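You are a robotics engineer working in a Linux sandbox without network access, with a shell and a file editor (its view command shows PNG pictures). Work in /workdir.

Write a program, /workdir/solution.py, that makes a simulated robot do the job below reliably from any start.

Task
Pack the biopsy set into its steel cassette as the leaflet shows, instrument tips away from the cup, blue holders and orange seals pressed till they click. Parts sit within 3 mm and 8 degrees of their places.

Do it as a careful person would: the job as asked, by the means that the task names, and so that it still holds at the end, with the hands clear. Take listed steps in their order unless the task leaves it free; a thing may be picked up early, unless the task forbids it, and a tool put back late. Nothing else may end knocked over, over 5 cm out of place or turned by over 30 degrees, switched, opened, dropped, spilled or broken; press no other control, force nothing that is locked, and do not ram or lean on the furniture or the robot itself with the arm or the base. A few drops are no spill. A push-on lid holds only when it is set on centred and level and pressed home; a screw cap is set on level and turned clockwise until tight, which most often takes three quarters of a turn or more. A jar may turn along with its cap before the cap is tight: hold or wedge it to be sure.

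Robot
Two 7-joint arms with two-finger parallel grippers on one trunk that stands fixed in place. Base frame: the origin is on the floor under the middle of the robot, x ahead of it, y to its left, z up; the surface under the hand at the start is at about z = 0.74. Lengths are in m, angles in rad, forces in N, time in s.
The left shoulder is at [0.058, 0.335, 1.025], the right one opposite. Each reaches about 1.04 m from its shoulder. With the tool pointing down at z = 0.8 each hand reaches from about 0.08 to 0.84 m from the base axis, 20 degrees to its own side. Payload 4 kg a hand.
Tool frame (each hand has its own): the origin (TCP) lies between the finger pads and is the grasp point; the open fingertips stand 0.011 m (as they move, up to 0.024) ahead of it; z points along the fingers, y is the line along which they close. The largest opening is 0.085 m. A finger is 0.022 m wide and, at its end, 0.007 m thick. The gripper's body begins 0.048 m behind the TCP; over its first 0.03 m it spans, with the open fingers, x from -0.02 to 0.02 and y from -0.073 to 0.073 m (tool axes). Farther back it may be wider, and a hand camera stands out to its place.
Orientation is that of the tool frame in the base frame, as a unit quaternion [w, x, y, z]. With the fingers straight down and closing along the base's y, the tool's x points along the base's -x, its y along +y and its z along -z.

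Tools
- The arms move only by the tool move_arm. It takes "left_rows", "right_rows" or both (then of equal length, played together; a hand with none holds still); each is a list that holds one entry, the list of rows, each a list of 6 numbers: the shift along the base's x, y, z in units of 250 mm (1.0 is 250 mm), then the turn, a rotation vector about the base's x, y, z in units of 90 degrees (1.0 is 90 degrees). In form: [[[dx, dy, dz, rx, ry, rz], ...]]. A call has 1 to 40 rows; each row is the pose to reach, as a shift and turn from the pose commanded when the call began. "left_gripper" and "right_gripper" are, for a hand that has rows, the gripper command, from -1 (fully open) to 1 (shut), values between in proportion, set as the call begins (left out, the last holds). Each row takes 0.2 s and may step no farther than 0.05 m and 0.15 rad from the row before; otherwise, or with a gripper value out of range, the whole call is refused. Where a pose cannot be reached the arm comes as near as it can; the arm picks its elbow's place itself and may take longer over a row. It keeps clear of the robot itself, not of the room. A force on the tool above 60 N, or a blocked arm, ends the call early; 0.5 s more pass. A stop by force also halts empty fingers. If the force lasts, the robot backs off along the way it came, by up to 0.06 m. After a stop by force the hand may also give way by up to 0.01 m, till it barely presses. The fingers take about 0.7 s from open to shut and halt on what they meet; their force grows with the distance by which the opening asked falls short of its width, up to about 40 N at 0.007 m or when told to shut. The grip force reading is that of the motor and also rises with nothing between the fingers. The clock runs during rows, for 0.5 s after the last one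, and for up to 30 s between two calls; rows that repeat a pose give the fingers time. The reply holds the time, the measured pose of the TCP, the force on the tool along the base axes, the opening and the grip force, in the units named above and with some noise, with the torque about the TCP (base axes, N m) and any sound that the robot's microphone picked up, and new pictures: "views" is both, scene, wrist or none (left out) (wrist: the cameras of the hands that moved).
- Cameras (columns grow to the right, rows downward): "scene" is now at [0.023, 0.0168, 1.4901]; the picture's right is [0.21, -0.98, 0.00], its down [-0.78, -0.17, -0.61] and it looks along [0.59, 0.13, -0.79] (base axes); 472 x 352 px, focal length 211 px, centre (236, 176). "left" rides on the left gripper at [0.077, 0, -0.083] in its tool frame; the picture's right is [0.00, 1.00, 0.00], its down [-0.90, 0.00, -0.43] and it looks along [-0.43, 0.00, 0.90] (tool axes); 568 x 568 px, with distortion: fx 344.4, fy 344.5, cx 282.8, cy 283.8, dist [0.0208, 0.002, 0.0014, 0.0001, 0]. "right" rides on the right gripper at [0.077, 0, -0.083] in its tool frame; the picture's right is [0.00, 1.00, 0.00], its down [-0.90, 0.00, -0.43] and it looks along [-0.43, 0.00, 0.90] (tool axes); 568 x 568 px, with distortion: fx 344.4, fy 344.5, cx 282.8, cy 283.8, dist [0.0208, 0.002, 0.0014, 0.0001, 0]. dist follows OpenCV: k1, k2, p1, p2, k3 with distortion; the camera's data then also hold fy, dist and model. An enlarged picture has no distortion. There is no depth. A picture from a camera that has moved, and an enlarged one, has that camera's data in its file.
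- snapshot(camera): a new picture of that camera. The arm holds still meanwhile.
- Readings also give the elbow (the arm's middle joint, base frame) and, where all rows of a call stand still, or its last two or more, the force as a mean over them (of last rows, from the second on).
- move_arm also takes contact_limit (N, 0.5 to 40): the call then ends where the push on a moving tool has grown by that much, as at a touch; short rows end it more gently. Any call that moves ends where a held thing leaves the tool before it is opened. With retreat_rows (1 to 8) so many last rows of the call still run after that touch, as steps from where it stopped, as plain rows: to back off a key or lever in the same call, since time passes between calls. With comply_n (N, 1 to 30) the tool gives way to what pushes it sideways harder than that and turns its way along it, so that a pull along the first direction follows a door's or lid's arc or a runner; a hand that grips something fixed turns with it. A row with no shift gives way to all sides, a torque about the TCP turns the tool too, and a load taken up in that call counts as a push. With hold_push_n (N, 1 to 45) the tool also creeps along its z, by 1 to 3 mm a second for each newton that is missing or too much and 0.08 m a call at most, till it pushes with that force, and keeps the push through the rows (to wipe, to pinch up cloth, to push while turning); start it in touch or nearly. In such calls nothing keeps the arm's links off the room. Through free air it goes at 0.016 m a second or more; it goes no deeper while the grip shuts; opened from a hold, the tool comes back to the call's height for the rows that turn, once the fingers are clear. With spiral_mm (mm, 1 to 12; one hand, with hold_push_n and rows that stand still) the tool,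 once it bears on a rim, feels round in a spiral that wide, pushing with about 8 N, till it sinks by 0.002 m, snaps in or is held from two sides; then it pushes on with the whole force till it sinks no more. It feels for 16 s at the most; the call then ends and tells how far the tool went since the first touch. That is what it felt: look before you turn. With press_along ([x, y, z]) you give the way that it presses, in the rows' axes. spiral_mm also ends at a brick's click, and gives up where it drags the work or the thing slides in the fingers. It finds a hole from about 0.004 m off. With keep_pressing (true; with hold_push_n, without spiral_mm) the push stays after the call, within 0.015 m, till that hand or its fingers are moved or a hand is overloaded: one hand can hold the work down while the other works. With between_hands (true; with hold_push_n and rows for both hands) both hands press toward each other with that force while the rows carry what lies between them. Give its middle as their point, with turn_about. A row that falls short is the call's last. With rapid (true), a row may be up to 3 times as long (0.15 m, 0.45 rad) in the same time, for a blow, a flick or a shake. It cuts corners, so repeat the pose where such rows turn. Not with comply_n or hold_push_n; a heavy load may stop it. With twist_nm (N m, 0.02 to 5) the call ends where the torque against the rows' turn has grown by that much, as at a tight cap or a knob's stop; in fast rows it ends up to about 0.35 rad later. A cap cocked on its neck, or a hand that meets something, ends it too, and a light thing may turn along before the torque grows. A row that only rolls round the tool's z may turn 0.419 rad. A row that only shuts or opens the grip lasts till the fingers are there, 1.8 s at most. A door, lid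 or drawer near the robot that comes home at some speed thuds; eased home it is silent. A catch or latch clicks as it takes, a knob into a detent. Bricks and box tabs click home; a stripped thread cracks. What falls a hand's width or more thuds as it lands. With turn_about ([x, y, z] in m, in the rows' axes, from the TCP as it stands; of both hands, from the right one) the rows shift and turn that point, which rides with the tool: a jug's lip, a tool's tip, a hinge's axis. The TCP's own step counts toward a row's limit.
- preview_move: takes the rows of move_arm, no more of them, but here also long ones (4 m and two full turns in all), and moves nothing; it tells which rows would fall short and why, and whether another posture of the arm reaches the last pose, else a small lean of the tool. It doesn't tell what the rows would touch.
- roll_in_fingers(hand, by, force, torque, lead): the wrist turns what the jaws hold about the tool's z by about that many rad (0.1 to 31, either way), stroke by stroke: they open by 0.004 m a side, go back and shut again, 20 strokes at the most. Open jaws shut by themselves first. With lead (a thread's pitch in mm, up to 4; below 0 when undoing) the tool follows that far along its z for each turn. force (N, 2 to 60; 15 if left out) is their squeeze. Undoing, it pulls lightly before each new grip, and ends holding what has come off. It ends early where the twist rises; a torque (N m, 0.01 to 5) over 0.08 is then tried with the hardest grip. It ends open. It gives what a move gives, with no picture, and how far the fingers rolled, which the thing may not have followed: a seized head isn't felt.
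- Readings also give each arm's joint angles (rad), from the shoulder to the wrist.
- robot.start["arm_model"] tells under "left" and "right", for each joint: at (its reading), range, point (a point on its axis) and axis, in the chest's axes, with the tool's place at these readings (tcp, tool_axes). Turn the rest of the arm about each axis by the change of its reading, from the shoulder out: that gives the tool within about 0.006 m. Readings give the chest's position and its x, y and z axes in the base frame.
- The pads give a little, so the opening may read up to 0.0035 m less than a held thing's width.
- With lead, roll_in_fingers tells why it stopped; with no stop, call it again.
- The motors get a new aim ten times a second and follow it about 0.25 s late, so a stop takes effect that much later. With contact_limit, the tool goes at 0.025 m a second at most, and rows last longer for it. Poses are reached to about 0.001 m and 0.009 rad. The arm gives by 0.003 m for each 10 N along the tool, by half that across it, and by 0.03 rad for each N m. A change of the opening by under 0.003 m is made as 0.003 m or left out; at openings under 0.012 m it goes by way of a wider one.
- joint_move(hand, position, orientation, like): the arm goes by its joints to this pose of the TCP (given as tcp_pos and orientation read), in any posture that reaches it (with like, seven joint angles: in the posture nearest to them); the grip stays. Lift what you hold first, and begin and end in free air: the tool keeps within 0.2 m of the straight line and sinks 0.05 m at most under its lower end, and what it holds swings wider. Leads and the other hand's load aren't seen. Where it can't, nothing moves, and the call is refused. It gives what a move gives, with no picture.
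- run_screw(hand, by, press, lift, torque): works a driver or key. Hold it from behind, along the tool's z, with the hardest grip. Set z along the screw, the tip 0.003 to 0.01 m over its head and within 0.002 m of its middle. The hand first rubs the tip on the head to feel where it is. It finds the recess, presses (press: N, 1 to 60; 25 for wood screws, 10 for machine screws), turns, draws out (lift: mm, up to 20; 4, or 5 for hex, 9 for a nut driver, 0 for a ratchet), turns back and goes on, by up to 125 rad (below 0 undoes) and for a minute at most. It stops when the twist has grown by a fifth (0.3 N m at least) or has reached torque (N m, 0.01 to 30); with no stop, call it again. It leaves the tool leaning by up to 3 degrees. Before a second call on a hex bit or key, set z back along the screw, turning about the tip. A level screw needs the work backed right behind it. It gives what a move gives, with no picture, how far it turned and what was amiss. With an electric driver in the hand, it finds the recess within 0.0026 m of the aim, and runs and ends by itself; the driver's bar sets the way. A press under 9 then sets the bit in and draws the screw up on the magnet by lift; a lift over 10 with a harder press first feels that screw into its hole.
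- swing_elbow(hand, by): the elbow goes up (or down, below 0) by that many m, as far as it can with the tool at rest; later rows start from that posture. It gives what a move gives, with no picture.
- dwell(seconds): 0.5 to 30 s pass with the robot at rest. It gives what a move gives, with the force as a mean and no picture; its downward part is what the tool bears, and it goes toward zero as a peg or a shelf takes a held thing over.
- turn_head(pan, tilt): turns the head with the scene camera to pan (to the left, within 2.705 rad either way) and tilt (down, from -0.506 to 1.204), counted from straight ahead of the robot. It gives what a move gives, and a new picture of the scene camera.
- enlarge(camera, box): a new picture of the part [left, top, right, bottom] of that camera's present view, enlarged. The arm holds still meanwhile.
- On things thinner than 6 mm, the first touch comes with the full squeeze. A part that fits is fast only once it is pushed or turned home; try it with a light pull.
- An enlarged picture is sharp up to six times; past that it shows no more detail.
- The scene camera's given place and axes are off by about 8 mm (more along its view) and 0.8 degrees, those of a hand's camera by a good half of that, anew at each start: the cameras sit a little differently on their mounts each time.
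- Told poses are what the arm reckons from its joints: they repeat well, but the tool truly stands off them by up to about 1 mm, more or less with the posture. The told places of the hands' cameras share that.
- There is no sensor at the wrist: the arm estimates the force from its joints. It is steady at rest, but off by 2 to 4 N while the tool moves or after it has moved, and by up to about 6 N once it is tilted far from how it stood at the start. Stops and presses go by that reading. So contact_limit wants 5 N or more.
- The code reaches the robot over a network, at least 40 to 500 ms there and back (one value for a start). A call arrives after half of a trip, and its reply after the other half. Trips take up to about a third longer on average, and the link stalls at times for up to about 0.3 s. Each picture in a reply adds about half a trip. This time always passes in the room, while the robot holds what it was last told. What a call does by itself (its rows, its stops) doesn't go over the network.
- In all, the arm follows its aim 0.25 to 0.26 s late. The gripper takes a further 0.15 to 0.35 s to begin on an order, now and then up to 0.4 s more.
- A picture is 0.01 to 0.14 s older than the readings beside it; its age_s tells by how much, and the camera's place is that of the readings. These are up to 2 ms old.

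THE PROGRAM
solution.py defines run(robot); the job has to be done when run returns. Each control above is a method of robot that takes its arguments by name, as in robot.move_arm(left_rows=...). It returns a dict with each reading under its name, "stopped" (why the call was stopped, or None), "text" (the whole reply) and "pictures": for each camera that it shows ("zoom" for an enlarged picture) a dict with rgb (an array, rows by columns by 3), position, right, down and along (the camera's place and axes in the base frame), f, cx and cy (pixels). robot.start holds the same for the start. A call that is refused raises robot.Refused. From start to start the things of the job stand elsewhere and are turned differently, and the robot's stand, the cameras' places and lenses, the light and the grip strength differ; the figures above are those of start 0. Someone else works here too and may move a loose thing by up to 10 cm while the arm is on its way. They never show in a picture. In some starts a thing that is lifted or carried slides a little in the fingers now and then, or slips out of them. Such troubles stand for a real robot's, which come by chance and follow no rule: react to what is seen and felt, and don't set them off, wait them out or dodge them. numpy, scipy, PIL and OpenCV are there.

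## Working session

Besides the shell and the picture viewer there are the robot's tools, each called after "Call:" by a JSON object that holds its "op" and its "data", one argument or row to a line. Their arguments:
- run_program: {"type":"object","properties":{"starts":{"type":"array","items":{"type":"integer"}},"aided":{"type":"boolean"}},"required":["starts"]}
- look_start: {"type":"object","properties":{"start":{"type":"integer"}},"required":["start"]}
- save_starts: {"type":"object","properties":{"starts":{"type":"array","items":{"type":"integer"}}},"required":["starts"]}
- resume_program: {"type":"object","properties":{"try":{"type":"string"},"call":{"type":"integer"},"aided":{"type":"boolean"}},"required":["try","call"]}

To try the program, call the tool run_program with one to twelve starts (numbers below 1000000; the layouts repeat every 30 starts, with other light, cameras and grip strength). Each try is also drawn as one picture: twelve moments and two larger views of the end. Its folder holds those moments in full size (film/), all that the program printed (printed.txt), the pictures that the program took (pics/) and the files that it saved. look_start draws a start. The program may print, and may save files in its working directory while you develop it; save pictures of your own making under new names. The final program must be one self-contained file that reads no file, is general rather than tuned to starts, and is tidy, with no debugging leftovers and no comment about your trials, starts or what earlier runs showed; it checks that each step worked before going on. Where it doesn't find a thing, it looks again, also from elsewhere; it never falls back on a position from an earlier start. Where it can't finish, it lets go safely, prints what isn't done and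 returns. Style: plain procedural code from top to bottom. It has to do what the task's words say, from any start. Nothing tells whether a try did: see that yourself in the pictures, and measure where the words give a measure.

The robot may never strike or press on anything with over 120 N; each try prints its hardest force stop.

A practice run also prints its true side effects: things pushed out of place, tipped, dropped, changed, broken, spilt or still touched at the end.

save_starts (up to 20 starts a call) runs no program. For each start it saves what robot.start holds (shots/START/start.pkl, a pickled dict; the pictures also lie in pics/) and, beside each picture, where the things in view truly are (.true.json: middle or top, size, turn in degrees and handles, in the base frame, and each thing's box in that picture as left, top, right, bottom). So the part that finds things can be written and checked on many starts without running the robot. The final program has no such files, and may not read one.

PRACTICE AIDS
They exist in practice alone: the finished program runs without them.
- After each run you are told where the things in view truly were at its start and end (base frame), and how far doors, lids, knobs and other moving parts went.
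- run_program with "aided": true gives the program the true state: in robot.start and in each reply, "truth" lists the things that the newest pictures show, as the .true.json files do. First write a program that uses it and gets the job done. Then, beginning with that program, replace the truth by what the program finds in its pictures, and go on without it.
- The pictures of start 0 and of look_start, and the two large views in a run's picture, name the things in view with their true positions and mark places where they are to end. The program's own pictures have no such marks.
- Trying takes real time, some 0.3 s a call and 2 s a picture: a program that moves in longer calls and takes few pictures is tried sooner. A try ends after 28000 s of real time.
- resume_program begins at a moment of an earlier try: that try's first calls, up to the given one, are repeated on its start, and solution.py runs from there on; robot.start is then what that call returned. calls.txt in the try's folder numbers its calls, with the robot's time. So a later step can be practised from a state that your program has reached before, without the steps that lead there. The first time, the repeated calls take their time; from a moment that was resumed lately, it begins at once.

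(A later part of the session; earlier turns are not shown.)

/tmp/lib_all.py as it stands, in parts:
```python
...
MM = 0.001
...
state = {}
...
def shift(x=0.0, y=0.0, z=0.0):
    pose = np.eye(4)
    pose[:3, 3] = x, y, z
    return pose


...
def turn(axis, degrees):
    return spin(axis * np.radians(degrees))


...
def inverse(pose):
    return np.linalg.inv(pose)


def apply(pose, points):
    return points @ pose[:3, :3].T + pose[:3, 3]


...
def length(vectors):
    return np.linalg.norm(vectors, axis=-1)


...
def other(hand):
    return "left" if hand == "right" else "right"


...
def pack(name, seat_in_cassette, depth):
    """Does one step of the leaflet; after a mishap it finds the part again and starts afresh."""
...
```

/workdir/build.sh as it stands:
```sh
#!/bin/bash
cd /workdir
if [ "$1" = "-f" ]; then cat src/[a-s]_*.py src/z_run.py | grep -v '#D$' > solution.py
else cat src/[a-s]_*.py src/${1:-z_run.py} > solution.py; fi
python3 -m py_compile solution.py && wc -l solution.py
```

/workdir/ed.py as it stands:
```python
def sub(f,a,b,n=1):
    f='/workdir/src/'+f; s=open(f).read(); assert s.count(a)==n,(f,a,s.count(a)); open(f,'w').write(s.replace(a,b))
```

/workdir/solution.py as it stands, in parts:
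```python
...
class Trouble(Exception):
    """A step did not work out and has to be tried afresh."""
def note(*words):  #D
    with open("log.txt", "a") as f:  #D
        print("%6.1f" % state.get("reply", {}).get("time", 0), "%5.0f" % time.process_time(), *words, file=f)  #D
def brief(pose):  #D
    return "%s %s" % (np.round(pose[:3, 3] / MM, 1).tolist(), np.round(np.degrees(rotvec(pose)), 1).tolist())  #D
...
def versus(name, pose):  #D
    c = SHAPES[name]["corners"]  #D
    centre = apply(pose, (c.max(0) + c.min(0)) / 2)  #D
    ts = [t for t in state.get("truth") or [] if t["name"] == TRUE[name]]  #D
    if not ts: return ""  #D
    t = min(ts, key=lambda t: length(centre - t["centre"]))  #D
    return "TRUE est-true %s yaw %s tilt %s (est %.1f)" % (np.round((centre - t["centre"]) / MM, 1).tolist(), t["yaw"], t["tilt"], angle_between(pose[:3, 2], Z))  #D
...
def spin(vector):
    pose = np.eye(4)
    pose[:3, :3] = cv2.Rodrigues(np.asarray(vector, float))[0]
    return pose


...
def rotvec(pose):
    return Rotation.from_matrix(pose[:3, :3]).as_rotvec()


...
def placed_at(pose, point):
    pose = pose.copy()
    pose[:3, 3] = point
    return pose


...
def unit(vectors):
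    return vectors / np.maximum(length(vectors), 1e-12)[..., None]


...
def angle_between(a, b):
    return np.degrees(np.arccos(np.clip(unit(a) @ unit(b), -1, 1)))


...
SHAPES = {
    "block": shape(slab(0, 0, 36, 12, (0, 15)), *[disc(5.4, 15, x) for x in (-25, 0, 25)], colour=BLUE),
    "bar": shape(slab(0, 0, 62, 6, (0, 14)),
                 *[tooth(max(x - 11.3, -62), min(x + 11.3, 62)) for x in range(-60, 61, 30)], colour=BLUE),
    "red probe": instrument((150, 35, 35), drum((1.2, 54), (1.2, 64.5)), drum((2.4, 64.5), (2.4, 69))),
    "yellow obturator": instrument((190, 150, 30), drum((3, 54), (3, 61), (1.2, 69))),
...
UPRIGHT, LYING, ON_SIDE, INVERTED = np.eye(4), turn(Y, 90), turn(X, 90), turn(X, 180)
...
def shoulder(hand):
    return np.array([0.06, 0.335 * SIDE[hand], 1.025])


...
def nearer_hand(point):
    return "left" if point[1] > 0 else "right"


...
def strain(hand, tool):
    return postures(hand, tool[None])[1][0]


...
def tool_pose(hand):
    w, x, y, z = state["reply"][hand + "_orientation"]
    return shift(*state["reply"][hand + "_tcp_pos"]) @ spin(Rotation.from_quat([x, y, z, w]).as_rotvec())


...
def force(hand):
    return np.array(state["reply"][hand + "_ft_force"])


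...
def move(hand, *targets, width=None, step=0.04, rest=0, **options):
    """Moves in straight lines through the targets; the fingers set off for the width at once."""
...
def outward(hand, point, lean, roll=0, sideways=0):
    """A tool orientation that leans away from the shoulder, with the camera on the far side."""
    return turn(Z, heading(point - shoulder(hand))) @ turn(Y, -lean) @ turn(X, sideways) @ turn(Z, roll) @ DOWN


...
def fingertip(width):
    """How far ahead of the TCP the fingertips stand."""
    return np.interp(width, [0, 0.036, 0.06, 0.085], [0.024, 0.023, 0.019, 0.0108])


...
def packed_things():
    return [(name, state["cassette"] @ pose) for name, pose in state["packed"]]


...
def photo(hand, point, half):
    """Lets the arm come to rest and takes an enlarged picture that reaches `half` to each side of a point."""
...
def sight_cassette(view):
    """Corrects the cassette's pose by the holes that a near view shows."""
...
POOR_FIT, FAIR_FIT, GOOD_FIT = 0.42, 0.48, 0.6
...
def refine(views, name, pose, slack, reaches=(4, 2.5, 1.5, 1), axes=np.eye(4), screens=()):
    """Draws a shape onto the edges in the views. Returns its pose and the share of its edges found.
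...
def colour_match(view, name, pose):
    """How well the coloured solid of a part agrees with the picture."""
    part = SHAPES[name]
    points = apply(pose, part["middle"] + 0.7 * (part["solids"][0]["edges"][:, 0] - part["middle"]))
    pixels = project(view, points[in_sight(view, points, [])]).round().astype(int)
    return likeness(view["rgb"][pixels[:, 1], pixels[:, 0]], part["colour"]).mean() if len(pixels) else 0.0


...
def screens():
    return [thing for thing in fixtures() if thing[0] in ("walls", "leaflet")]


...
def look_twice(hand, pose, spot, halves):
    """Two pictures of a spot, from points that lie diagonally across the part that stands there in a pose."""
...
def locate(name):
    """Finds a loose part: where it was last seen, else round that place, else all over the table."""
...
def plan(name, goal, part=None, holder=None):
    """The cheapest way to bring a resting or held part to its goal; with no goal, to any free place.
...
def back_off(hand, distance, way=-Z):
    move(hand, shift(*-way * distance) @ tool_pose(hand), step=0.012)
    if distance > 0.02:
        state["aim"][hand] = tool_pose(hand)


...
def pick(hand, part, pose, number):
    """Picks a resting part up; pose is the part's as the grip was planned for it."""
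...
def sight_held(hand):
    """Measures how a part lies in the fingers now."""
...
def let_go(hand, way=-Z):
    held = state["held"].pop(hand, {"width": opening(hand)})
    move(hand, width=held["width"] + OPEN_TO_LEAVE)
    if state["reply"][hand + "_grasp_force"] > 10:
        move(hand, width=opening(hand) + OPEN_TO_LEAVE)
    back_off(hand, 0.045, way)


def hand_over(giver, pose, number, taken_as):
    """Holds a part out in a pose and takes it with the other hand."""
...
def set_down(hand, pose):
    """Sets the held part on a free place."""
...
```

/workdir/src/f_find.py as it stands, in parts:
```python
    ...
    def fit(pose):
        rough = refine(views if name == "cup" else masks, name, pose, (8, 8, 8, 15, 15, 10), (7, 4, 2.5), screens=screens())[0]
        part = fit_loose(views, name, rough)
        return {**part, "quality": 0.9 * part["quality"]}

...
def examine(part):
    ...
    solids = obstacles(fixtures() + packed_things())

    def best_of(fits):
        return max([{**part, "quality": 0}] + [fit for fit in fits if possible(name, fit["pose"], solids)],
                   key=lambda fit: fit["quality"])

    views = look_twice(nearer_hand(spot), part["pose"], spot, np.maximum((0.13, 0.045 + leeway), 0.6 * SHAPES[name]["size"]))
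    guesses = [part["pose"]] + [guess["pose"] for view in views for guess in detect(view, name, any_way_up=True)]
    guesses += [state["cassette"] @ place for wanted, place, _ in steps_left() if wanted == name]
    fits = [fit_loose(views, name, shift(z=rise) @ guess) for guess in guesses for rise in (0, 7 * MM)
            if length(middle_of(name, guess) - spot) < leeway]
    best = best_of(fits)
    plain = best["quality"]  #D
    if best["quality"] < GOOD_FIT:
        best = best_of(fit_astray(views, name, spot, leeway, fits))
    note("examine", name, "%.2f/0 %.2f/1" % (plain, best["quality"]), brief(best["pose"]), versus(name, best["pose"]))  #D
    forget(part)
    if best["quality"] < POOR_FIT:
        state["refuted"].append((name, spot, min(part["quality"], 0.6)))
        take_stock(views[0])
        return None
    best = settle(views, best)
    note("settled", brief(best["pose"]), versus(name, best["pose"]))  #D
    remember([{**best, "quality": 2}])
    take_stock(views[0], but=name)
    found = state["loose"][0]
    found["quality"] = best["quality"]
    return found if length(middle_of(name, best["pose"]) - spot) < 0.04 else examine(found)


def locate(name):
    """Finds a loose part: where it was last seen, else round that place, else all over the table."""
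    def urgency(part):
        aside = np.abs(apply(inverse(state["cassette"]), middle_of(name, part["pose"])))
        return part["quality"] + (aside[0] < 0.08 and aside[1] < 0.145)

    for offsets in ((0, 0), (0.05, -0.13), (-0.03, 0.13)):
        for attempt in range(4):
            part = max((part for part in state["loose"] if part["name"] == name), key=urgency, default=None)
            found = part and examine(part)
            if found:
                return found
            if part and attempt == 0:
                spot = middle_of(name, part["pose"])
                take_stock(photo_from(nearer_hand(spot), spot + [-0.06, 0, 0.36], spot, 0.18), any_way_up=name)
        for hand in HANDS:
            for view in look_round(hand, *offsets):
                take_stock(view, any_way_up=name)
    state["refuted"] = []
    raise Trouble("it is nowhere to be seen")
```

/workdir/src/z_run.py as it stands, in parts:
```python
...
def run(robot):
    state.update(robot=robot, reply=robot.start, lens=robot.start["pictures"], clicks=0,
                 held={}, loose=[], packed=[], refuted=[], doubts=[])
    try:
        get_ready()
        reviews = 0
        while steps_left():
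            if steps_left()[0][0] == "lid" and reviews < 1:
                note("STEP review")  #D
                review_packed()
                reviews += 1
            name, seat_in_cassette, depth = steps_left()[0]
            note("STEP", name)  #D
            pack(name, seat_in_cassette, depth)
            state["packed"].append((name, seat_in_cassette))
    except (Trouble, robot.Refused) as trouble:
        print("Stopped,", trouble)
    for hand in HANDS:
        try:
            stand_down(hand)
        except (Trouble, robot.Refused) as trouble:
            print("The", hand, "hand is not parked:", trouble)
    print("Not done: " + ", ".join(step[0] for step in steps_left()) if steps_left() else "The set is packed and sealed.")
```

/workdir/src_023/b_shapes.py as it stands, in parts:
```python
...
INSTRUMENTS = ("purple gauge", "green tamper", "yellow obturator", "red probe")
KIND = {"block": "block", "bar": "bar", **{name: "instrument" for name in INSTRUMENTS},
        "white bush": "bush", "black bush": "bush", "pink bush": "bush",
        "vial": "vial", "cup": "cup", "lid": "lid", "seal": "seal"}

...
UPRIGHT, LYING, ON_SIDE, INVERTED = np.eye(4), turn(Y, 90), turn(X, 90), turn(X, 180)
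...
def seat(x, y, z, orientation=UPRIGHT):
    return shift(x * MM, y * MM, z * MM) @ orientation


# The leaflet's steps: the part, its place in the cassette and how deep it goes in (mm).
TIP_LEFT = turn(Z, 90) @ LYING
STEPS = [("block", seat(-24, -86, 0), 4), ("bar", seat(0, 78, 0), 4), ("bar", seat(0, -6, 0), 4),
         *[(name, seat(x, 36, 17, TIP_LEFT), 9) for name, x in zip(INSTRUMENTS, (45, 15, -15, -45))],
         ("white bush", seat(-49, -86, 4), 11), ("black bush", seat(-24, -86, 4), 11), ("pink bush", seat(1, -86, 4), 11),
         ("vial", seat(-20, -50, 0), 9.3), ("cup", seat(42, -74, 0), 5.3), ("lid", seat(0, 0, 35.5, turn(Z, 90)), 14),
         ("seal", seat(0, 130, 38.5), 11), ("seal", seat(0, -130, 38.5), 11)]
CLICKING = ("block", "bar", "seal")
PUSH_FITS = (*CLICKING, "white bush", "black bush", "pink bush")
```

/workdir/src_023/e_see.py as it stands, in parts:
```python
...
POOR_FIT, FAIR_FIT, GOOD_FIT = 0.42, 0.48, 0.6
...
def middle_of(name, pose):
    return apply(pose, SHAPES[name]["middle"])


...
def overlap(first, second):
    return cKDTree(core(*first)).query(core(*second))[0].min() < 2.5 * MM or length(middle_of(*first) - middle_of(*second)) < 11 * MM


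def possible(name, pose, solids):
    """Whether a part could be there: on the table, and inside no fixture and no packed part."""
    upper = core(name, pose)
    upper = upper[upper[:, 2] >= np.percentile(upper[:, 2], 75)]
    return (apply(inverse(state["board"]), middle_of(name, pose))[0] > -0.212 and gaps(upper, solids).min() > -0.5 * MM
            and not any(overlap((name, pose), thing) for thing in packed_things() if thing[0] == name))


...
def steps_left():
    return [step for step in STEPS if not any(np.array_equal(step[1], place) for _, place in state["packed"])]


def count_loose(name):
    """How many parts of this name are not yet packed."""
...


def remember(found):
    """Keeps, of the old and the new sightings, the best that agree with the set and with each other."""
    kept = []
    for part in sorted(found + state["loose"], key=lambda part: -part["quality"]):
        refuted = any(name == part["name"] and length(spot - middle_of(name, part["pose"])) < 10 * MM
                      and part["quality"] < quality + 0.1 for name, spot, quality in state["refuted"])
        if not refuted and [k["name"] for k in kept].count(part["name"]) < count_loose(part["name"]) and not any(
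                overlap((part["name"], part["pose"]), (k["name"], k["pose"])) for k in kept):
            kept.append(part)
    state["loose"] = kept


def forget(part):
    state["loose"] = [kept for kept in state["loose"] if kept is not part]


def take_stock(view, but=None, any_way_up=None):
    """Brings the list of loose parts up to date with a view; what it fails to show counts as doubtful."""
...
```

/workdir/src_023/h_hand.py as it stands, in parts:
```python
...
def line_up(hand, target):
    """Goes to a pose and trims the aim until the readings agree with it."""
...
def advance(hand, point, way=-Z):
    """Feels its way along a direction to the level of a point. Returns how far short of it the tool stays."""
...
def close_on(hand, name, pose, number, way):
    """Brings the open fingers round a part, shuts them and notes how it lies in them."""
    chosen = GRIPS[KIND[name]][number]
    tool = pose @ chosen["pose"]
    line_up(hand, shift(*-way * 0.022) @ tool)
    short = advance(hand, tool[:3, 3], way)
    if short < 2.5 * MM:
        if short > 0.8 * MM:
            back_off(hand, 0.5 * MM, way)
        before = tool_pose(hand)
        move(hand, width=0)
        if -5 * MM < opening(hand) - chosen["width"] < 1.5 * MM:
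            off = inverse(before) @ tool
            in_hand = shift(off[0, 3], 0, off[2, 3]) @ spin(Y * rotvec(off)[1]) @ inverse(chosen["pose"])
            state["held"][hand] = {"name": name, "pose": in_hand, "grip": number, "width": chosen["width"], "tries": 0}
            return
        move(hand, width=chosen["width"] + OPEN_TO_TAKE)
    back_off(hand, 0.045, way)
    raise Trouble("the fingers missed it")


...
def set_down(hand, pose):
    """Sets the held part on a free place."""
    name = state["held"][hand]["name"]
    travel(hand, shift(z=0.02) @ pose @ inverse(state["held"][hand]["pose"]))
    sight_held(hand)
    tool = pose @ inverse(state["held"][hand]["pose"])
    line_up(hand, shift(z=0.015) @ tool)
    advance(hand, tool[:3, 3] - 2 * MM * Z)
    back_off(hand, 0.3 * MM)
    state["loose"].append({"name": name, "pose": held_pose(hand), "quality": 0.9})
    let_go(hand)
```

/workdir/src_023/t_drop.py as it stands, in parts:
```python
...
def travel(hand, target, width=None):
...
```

```bash
cd /workdir && cat > e.py <<'E'
from ed import sub
# --- shapes: entry table
sub('b_shapes.py','''# The leaflet's steps: the part, its place in the cassette and how deep it goes in (mm).
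TIP_LEFT = turn(Z, 90) @ LYING
STEPS = [("block", seat(-24, -86, 0), 4), ("bar", seat(0, 78, 0), 4), ("bar", seat(0, -6, 0), 4),
         *[(name, seat(x, 36, 17, TIP_LEFT), 9) for name, x in zip(INSTRUMENTS, (45, 15, -15, -45))],
         ("white bush", seat(-49, -86, 4), 11), ("black bush", seat(-24, -86, 4), 11), ("pink bush", seat(1, -86, 4), 11),
         ("vial", seat(-20, -50, 0), 9.3), ("cup", seat(42, -74, 0), 5.3), ("lid", seat(0, 0, 35.5, turn(Z, 90)), 14),
         ("seal", seat(0, 130, 38.5), 11), ("seal", seat(0, -130, 38.5), 11)]
CLICKING = ("block", "bar", "seal")
PUSH_FITS = (*CLICKING, "white bush", "black bush", "pink bush")
''','''# The leaflet's steps: each part and its place in the cassette.
TIP_LEFT = turn(Z, 90) @ LYING
STEPS = [("block", seat(-24, -86, 0)), ("bar", seat(0, 78, 0)), ("bar", seat(0, -6, 0)),
         *[(name, seat(x, 36, 17, TIP_LEFT)) for name, x in zip(INSTRUMENTS, (45, 15, -15, -45))],
         *[(name, seat(x, -86, 4)) for name, x in zip(BUSHES, (-49, -24, 1))],
         ("vial", seat(-20, -50, 0)), ("cup", seat(42, -74, 0)), ("lid", seat(0, 0, 35.5, turn(Z, 90))),
         ("seal", seat(0, 130, 38.5)), ("seal", seat(0, -130, 38.5))]
CLICKING = ("block", "bar", "seal")
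PUSH_FITS = CLICKING + BUSHES

# Heights over the seated place (mm): where a part meets its seat, where the hand aims while it feels
# for the seat, and under which the part has found it.
ENTRY = {"block": (4, -4, 2.6), "bar": (4, -4, 2.6), "instrument": (9, -1, 4.5), "bush": (11, -1, 9.6),
         "vial": (9.3, -1, 4.6), "cup": (5.3, -2.7, 2.6), "lid": (14, -1, 7), "seal": (11, 3, 6.2)}
''')
sub('b_shapes.py','''KIND = {"block": "block", "bar": "bar", **{name: "instrument" for name in INSTRUMENTS},
        "white bush": "bush", "black bush": "bush", "pink bush": "bush",
        "vial"''','''BUSHES = ("white bush", "black bush", "pink bush")
KIND = {"block": "block", "bar": "bar", **dict.fromkeys(INSTRUMENTS, "instrument"), **dict.fromkeys(BUSHES, "bush"),
        "vial"''')
# --- phantoms
sub('e_see.py','''def remember(found):
    """Keeps, of the old and the new sightings, the best that agree with the set and with each other."""
    kept = []
    for part in sorted(found + state["loose"], key=lambda part: -part["quality"]):
        refuted = any(name == part["name"] and length(spot - middle_of(name, part["pose"])) < 10 * MM
                      and part["quality"] < quality + 0.1 for name, spot, quality in state["refuted"])
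        if not refuted and [k["name"] for k in kept].count(part["name"]) < count_loose(part["name"]) and not any(
                overlap((part["name"], part["pose"]), (k["name"], k["pose"])) for k in kept):
            kept.append(part)
    state["loose"] = kept


def forget(part):
    state["loose"] = [kept for kept in state["loose"] if kept is not part]
''','''def in_cassette(part):
    x, y, _ = np.abs(apply(inverse(state["cassette"]), middle_of(part["name"], part["pose"])))
    return x < 0.08 and y < 0.145


def is_refuted(part):
    return any(name == part["name"] and length(spot - middle_of(name, part["pose"])) < 10 * MM
               and part["quality"] < quality + 0.1 for name, spot, quality in state["refuted"])


def remember(found):
    """Keeps, of the old and the new sightings, the best that agree with the set and with each other.

    The cassette is full of edges, so a sighting in it counts for less.
    """
    kept = []
    for part in sorted(found + state["loose"], key=lambda part: 0.2 * in_cassette(part) - part["quality"]):
        name = part["name"]
        if not is_refuted(part) and [k["name"] for k in kept].count(name) < count_loose(name) and not any(
                overlap((name, part["pose"]), (k["name"], k["pose"])) for k in kept):
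            kept.append(part)
    state["loose"] = kept


def forget(part):
    state["loose"] = [kept for kept in state["loose"] if kept is not part]


def refute(part):
    """Drops a sighting that proved false; only a clearly better one is believed at that spot."""
    forget(part)
    state["refuted"].append((part["name"], middle_of(part["name"], part["pose"]), min(part["quality"], GOOD_FIT)))
''')
sub('f_find.py','''        return max([{**part, "quality": 0}] + [fit for fit in fits if possible(name, fit["pose"], solids)],
                   key=lambda fit: fit["quality"])
''','''        credible = [fit for fit in fits if possible(name, fit["pose"], solids) and not is_refuted(fit)]
        return max(credible, key=lambda fit: fit["quality"], default={**part, "quality": 0})
''')
sub('f_find.py','for wanted, place, _ in steps_left()','for wanted, place in steps_left()')
sub('f_find.py','''    forget(part)
    if best["quality"] < POOR_FIT:
        state["refuted"].append((name, spot, min(part["quality"], 0.6)))
        take_stock(views[0])
        return None
''','''    if best["quality"] < POOR_FIT:
        refute(part)
        take_stock(views[0])
        return None
    forget(part)
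''')
sub('f_find.py','''    def urgency(part):
        aside = np.abs(apply(inverse(state["cassette"]), middle_of(name, part["pose"])))
        return part["quality"] + (aside[0] < 0.08 and aside[1] < 0.145)

    for offsets in ((0, 0), (0.05, -0.13), (-0.03, 0.13)):
        for attempt in range(4):
            part = max((part for part in state["loose"] if part["name"] == name), key=urgency, default=None)
''','''    for offsets in ((0, 0), (0.05, -0.13), (-0.03, 0.13)):
        for attempt in range(4):
            part = max((part for part in state["loose"] if part["name"] == name), default=None,
                       key=lambda part: part["quality"] + in_cassette(part))
''')
sub('h_hand.py',''', "width": chosen["width"], "tries": 0}''',''', "width": chosen["width"]}''')
sub('h_hand.py','''    travel(hand, shift(z=0.02) @ pose @ inverse(state["held"][hand]["pose"]))''','''    travel(hand, shift(z=0.03) @ pose @ inverse(state["held"][hand]["pose"]))''')
sub('h_hand.py','''    line_up(hand, shift(z=0.015) @ tool)
    advance(hand, tool[:3, 3] - 2 * MM * Z)''','''    line_up(hand, shift(z=0.022) @ tool)
    advance(hand, tool[:3, 3] - 2 * MM * Z)''')
sub('z_run.py','''            name, seat_in_cassette, depth = steps_left()[0]''','''            name, seat_in_cassette = steps_left()[0]''')
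sub('z_run.py','pack(name, seat_in_cassette, depth)','pack(name, seat_in_cassette)')
E
python3 e.py && cat src/t_drop.py | head -90
```

```text
# ---------------------------------------------------------------- dev harness: drops parts on purpose
def get_ready():
    """Calibrates both hand cameras on the cassette and takes stock of the table."""
    state["aim"] = {hand: tool_pose(hand) for hand in HANDS}
    state["mount"] = {hand: inverse(tool_pose(hand)) @ told_camera(state["lens"][hand]) for hand in HANDS}
    state["skew"] = {hand: np.eye(4) for hand in HANDS}
    state["balance"] = {hand: np.ones(3, np.float32) for hand in HANDS}
    state["cassette"] = find_cassette("left")
    views = []
    for hand in HANDS:
        state["board"] = state["cassette"] @ shift(-0.08, 0, -FLOOR_HEIGHT)
        state["leaflet"] = state["board"] @ shift(0.185) @ np.diag([1, 1.3, 1, 1])
        park(other(hand))
        calibrate(hand)
        state["board"] = state["cassette"] @ shift(-0.08, 0, -FLOOR_HEIGHT)
        views += look_round(hand)
    state["board"] = refine(views, "board", state["board"], (2, 2, 0.3, 0.01, 0.01, 1), screens=screens())[0]
    note("board", brief(state["board"]))  #D
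    find_leaflet(views)
    remember([part for view in views for name in KIND for part in detect(view, name)])
    note("stock", "; ".join("%s %.2f %s" % (p["name"], p["quality"], np.round(middle_of(p["name"], p["pose"]) / MM).astype(int).tolist()) for p in state["loose"]))  #D


def stand_down(hand):
    """Sets down what a hand still holds and takes the hand out of the way."""
    if hand in state["held"]:
        try:
            stops = plan(state["held"][hand]["name"], None, holder=hand)
            if len(stops) > 1:
                raise Trouble("no free place in reach")
            set_down(hand, stops[0][3])
        except Trouble:
            advance(hand, tool_pose(hand)[:3, 3] * [1, 1, 0] + TABLE_HEIGHT * Z)
            let_go(hand)
    park(hand)


real_travel, real_locate = travel, locate
def travel(hand, target, width=None):
    todo = state.get("inject")
    if todo is not None and hand in state["held"] and len(state["held"]) == 1 and length((target - state["cassette"] @ state["seat_now"])[:2, 3]) < 0.07:
        state["inject"] = None
        if todo == "slide":
            rng = state["rng"]; pads = shift(z=0.012)
            d = pads @ shift(rng.uniform(-4, 4) * MM, 0, rng.uniform(-5, 0) * MM) @ turn(Y, rng.uniform(-7, 7)) @ inverse(pads)
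            state["held"][hand]["pose"] = d @ state["held"][hand]["pose"]
            note("INJECT slide", brief(d))
            return real_travel(hand, target, width)
        way = safe_way(hand, target, 0)
        d = np.cumsum([0] + [length((a - b)[:3, 3]) for a, b in zip(way, way[1:])])
        k = min(int(np.searchsorted(d, todo * d[-1])), len(way) - 1)
        move(hand, *way[:k + 1])
        note("INJECT drop", "%.2f" % todo, brief(held_pose(hand)))
        held = state["held"].pop(hand)
        move(hand, *(way[k + 1:k + 3] or way[-1:]), width=held["width"] + 0.012)
        state["held"][hand] = held
        move(hand, width=0)
    return real_travel(hand, target, width)


def run(robot):
    state.update(robot=robot, reply=robot.start, lens=robot.start["pictures"], clicks=0,
                 held={}, loose=[], packed=[], refuted=[], doubts=[])
    rng = state["rng"] = np.random.default_rng(int(robot.start["pictures"]["left"]["rgb"].sum()))
    get_ready()
    reviews, failed = 0, []
    while steps_left():
        if steps_left()[0][0] == "lid" and reviews < 1:
            note("STEP review"); review_packed(); reviews += 1
        name, seat_in_cassette, depth = steps_left()[0]
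        note("STEP", name)
        u = rng.uniform()
        state["inject"], state["seat_now"], state["troubles"] = (rng.uniform(0.15, 1.1) if u < P_DROP else "slide" if u < P_DROP + P_SLIDE else None), seat_in_cassette, 5
        try:
            pack(name, seat_in_cassette, depth)
        except Trouble as trouble:
            note("FAILED", trouble); failed.append(name)
            for hand in HANDS:
                stand_down(hand)
            if name in ("block", "bar", "lid") or len(failed) > 2: break
        state["packed"].append((name, seat_in_cassette))
    for hand in HANDS:
        stand_down(hand)
    print("failed:", failed)
P_DROP, P_SLIDE = 0.55, 0.15
```

```bash
cd /workdir && cat > src/i_pack.py <<'E'
# ---------------------------------------------------------------- packing

# How far aside (mm), how high (mm) and how tilted (degrees) a part is seen in its seat.
SEATED, PASSABLE, STARTED = (2.2, 2.2, 5), (2.7, 2.5, 7), (5, 11, 14)


def press(hand, point, unloaded, most):
    """Pushes down toward a point, harder step by step, until a click, its level or a force (N) is reached.

    The loaded arm gives way outward, so the aim goes inward as it goes deeper.
    """
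    aim, heard = state["aim"][hand], state["clicks"]
    inward, lag = unit((shoulder(hand) - point) * [1, 1, 0]), min((tool_pose(hand) - aim)[2, 3], 3 * MM)
    for _ in range(10):
        load, miss = force(hand) - unloaded, point - tool_pose(hand)[:3, 3]
        if state["clicks"] > heard or load[2] > most or miss[2] > 0:
            break
        aim = shift(*(0.4 * miss + 0.1 * MM * load)[:2], -4 * MM) @ aim
        deeper = (tool_pose(hand) - aim)[2, 3] - lag - 1.5 * MM
        if not move(hand, shift(*0.32 * deeper * inward) @ aim, step=2.2 * MM, rest=1):
            break


def press_on_top(hand, part, goal, hardest):
    """Presses a part with the edge of the shut fingertips, which also draws its top toward its place.

    Tells by the click or by the height whether it is home.
    """
    name = part["name"]
    top = np.array([12.5 * MM * (name == "block"), 0, SHAPES[name]["corners"][:, 2].max()])
    wanted, seen = apply(goal, top), apply(part["pose"], top)
    tools = {lean: placed_at(outward(hand, wanted, lean), wanted) @ shift(11 * MM, 0, -fingertip(0)) for lean in (10, 18, 26, 34)}
    tool = tools[min(tools, key=lambda lean: strain(hand, tools[lean]) + lean / 20)]
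    travel(hand, shift(*(seen - wanted)[:2], 0.025) @ tool, width=0)
    line_up(hand, shift(*(seen - wanted)[:2], 0.014) @ tool)
    unloaded, heard = force(hand), state["clicks"]

    def is_home(allowance):
        return state["clicks"] > heard if name in CLICKING else -2.5 * MM < (tool_pose(hand) - tool)[2, 3] < allowance

    advance(hand, tool[:3, 3] - 4 * MM * Z)
    if state["clicks"] == heard:
        press(hand, tool[:3, 3] - 3 * MM * Z, unloaded, 22)
    load, lag = (force(hand) - unloaded)[2], (state["aim"][hand] - tool_pose(hand))[:3, 3]
    note("on top %.1f" % ((tool_pose(hand) - tool)[2, 3] / MM), "load %.0f" % load)  #D
    if load > 18 and not is_home(0.7 * MM):
        move(hand, shift(*lag * (hardest / load - 1)) @ state["aim"][hand], step=4 * MM, rest=3)
    home = is_home(2 * MM)
    note("PRESSED ON TOP", name, "%.1f" % ((tool_pose(hand) - tool)[2, 3] / MM), home)  #D
    back_off(hand, 0.04)
    return home


def feel_for_seat(hand, tool, depth, lowest, allowance):
    """Lowers the held part onto its seat, each time a little farther aside, till it sinks in. Returns that spot."""
    line_up(hand, shift(z=depth + 3 * MM) @ tool)
    above, heard = state["aim"][hand], state["clicks"]
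    for hop in range(22):
        aside = shift(*turn(Z, 137.5 * hop)[:3, 1] * 0.42 * MM * np.sqrt(max(hop - 1, 0)))
        lift = [aside @ above] * 3 * (hop > 0)
        move(hand, *lift, shift(z=lowest - depth - 3 * MM) @ aside @ above, step=3 * MM, rest=1)
        miss, tilt = (aside @ tool - tool_pose(hand))[:3, 3], rotvec(tool @ inverse(tool_pose(hand)))
        note("    hop", hop, np.round((tool_pose(hand) - tool)[:3, 3] / MM, 1).tolist(), np.round(np.degrees(-tilt), 1).tolist())  #D
        if state["clicks"] > heard or -miss[2] < allowance:
            note("HOPS", hop)  #D
            return (aside @ tool)[:2, 3]
        above = placed_at(spin(0.5 * tilt * Z) @ above, above[:3, 3] + 0.6 * miss * [1, 1, 0])
    back_off(hand, depth + 0.02)
    raise Trouble("it does not go in")


def insert(hand, seat_in_cassette):
    """Puts the held part into its seat, presses it in if it is a push fit, and lets go."""
    held = state["held"][hand]
    name, heard = held["name"], state["clicks"]
    depth, lowest, allowance = np.multiply(ENTRY[KIND[name]], MM)
    travel(hand, shift(z=depth + 0.012) @ state["cassette"] @ seat_in_cassette @ inverse(held["pose"]))
    sight_held(hand)
    sight_cassette(photo(hand, (state["cassette"] @ seat_in_cassette)[:3, 3], 0.1))
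    tool, unloaded = state["cassette"] @ seat_in_cassette @ inverse(held["pose"]), force(hand)
    spot = feel_for_seat(hand, tool, depth, lowest, allowance)
    if name in PUSH_FITS and state["clicks"] == heard:
        press(hand, np.r_[tool_pose(hand)[:2, 3], tool[2, 3] - 4 * MM * (name in CLICKING)], unloaded, 26)
    note("INSERTED", name, "%.1f" % ((tool_pose(hand) - tool)[2, 3] / MM), "clicks", state["clicks"] - heard)  #D
    if name in BUSHES:
        line_up(hand, placed_at(tool, [*spot, tool_pose(hand)[2, 3]]))
    else:
        back_off(hand, 0.5 * MM)
    let_go(hand)


def in_place(part, goal, limits):
    off = (middle_of(part["name"], part["pose"]) - middle_of(part["name"], goal)) / MM
    errors = length(off[:2]), off[2], angle_between(part["pose"][:3, 2], goal[:3, 2])
    return part["quality"] > FAIR_FIT and np.less(errors, limits).all()


def view_cassette(hand, spot, half):
    """Two pictures of a spot in the cassette, with their cameras placed by the holes in its floor."""
    views, seen_as = look_twice(hand, state["cassette"], spot, (half, half)), []
    for view in views:
        sight_cassette(view)
        seen_as.append(state["cassette"])
    views[0]["camera"] = seen_as[1] @ inverse(seen_as[0]) @ views[0]["camera"]
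    return views


def fit_seated(views, name, goal):
    """Fits a part in its seat, where it may stand proud and, as a push fit, askew."""
    covers = screens() + [thing for thing in packed_things() if thing[0] != name]
    leans = [UPRIGHT] + [turn(axis, 7) for axis in (X, Y, -X, -Y) if name in PUSH_FITS]
    fits = [refine(views, name, shift(z=rise * MM) @ goal @ lean, [3] * 6, screens=covers) for rise in (0, 4, 8) for lean in leans]
    pose, quality = max(fits, key=lambda fit: fit[1] - 0.02 * (fit[0] - goal)[2, 3] / MM)
    quality *= min(1, 0.65 + max(colour_match(view, name, pose) for view in views))
    note("CHECK", name, "%.2f" % quality, brief(placed_at(pose @ inverse(goal), middle_of(name, pose) - middle_of(name, goal))), versus(name, pose))  #D
    return {"name": name, "pose": pose, "quality": quality}


def make_sure(hand, name, seat_in_cassette):
    """Looks at a part that went in without a click; a push fit is pressed from above till it is home and straight."""
    home = name not in PUSH_FITS
    for hardest in (48, 52, 55, None):
        spot = middle_of(name, state["cassette"] @ seat_in_cassette)
        views = view_cassette(hand, spot, max(0.07, 0.6 * SHAPES[name]["size"]))
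        goal = state["cassette"] @ seat_in_cassette
        part = fit_seated(views, name, goal)
        if (home and in_place(part, goal, SEATED)) or (not hardest and name in BUSHES and in_place(part, goal, PASSABLE)):
            return
        if not (hardest and name in PUSH_FITS and in_place(part, goal, STARTED)):
            break
        home = press_on_top(hand, part, goal, hardest)
        if home and name in CLICKING:
            return
    state["loose"].append({**part, "quality": 1})
    raise Trouble("it is not in its place")


def follow(stops, name, part, seat_in_cassette):
    """Carries a plan out as far as the first place where the part is let go; tells whether that is its seat."""
    for i, (action, hand, number, pose) in enumerate(stops):
        if action == "take" and i == 0:
            pick(hand, part, pose, number)
        elif action == "meeting":
            hand_over(hand, pose, *stops[i + 1][2:])
        elif action == "place":
            set_down(hand, pose)
            return False
        elif action == "seat":
            heard = state["clicks"]
            insert(hand, inverse(state["cassette"]) @ pose)
            if name not in CLICKING or state["clicks"] <= heard:
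                make_sure(hand, name, seat_in_cassette)
            return True


def pack(name, seat_in_cassette):
    """Does one step of the leaflet. After a mishap it sets the part down, finds it again and starts afresh.

    A bush that sticks in its hole is only pressed again: a pull would lift the cassette.
    """
    state["doubts"], mishap, regrip = [], "it was only moved about", False
    for _ in range(12):
        holder, part = next(iter(state["held"]), None), None
        regrip = holder and not regrip
        try:
            part = None if holder else locate(name)
            goal = state["cassette"] @ seat_in_cassette
            if part and name not in CLICKING and in_place(part, goal, STARTED if name in BUSHES else SEATED):
                forget(part)
                if name in BUSHES:
                    make_sure(nearer_hand(goal[:3, 3]), name, seat_in_cassette)
                return
            if follow(plan(name, None if regrip else goal, part, holder), name, part, seat_in_cassette):
                return
        except (Trouble, state["robot"].Refused) as trouble:
            mishap = trouble
            if any(part is loose for loose in state["loose"]) and part["quality"] < GOOD_FIT:
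                refute(part)
            note("TROUBLE", name, trouble)  #D
            state["troubles"] = state.get("troubles", 0) + 1  #D
            if state["troubles"] > 9: break  #D
    raise Trouble("%s: %s" % (name, mishap))


def review_packed():
    """Before the lid goes on: a part that lay loosely in its seat and is no longer there is to be packed anew."""
    centre = state["cassette"][:3, 3]
    views = view_cassette(nearer_hand(centre), centre, 0.13)
    for name, goal in packed_things():
        if name not in PUSH_FITS:
            part = fit_seated(views, name, goal)
            if not in_place(part, goal, PASSABLE):
                state["packed"] = [thing for thing in state["packed"] if thing[0] != name]
                state["loose"].append({**part, "quality": 1})


E
sed -i 's/name, seat_in_cassette, depth = /name, seat_in_cassette = /; s/pack(name, seat_in_cassette, depth)/pack(name, seat_in_cassette)/; s/shift(0.185) @ np.diag/shift(0.185) @ LEAFLET_SLANT @ np.diag/; s/find_leaflet(views)/find_leaflet(views[::4])/' src/t_drop.py
grep -n "depth\|tries" src/[a-hz]_*.py; ./build.sh; python3 -m pyflakes solution.py 2>/dev/null | head
```

```text
src/a_base.py:31:TRUE = {"white bush": "white guide bush", "black bush": "black guide bush", "pink bush": "pink guide bush", "cup": "small steel cup", "vial": "steam indicator vial", "seal": "tamper seal", "block": "silicone guide block", "bar": "notched silicone bar", "lid": "cassette lid", "purple gauge": "depth gauge", "red probe": "ball probe", "green tamper": "tissue tamper", "yellow obturator": "blunt obturator"}  #D
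src/f_find.py:39:    return {**part, "pose": shift(z=max([depth for depth in sunk if depth < 3.5 * MM] + [0])) @ pose}
src/g_plan.py:73:def symmetries(name):
src/g_plan.py:113:    grips, turns, solids = list(GRIPS[KIND[name]]), symmetries(name), obstacles(surroundings(but=part))
1687 solution.py
```

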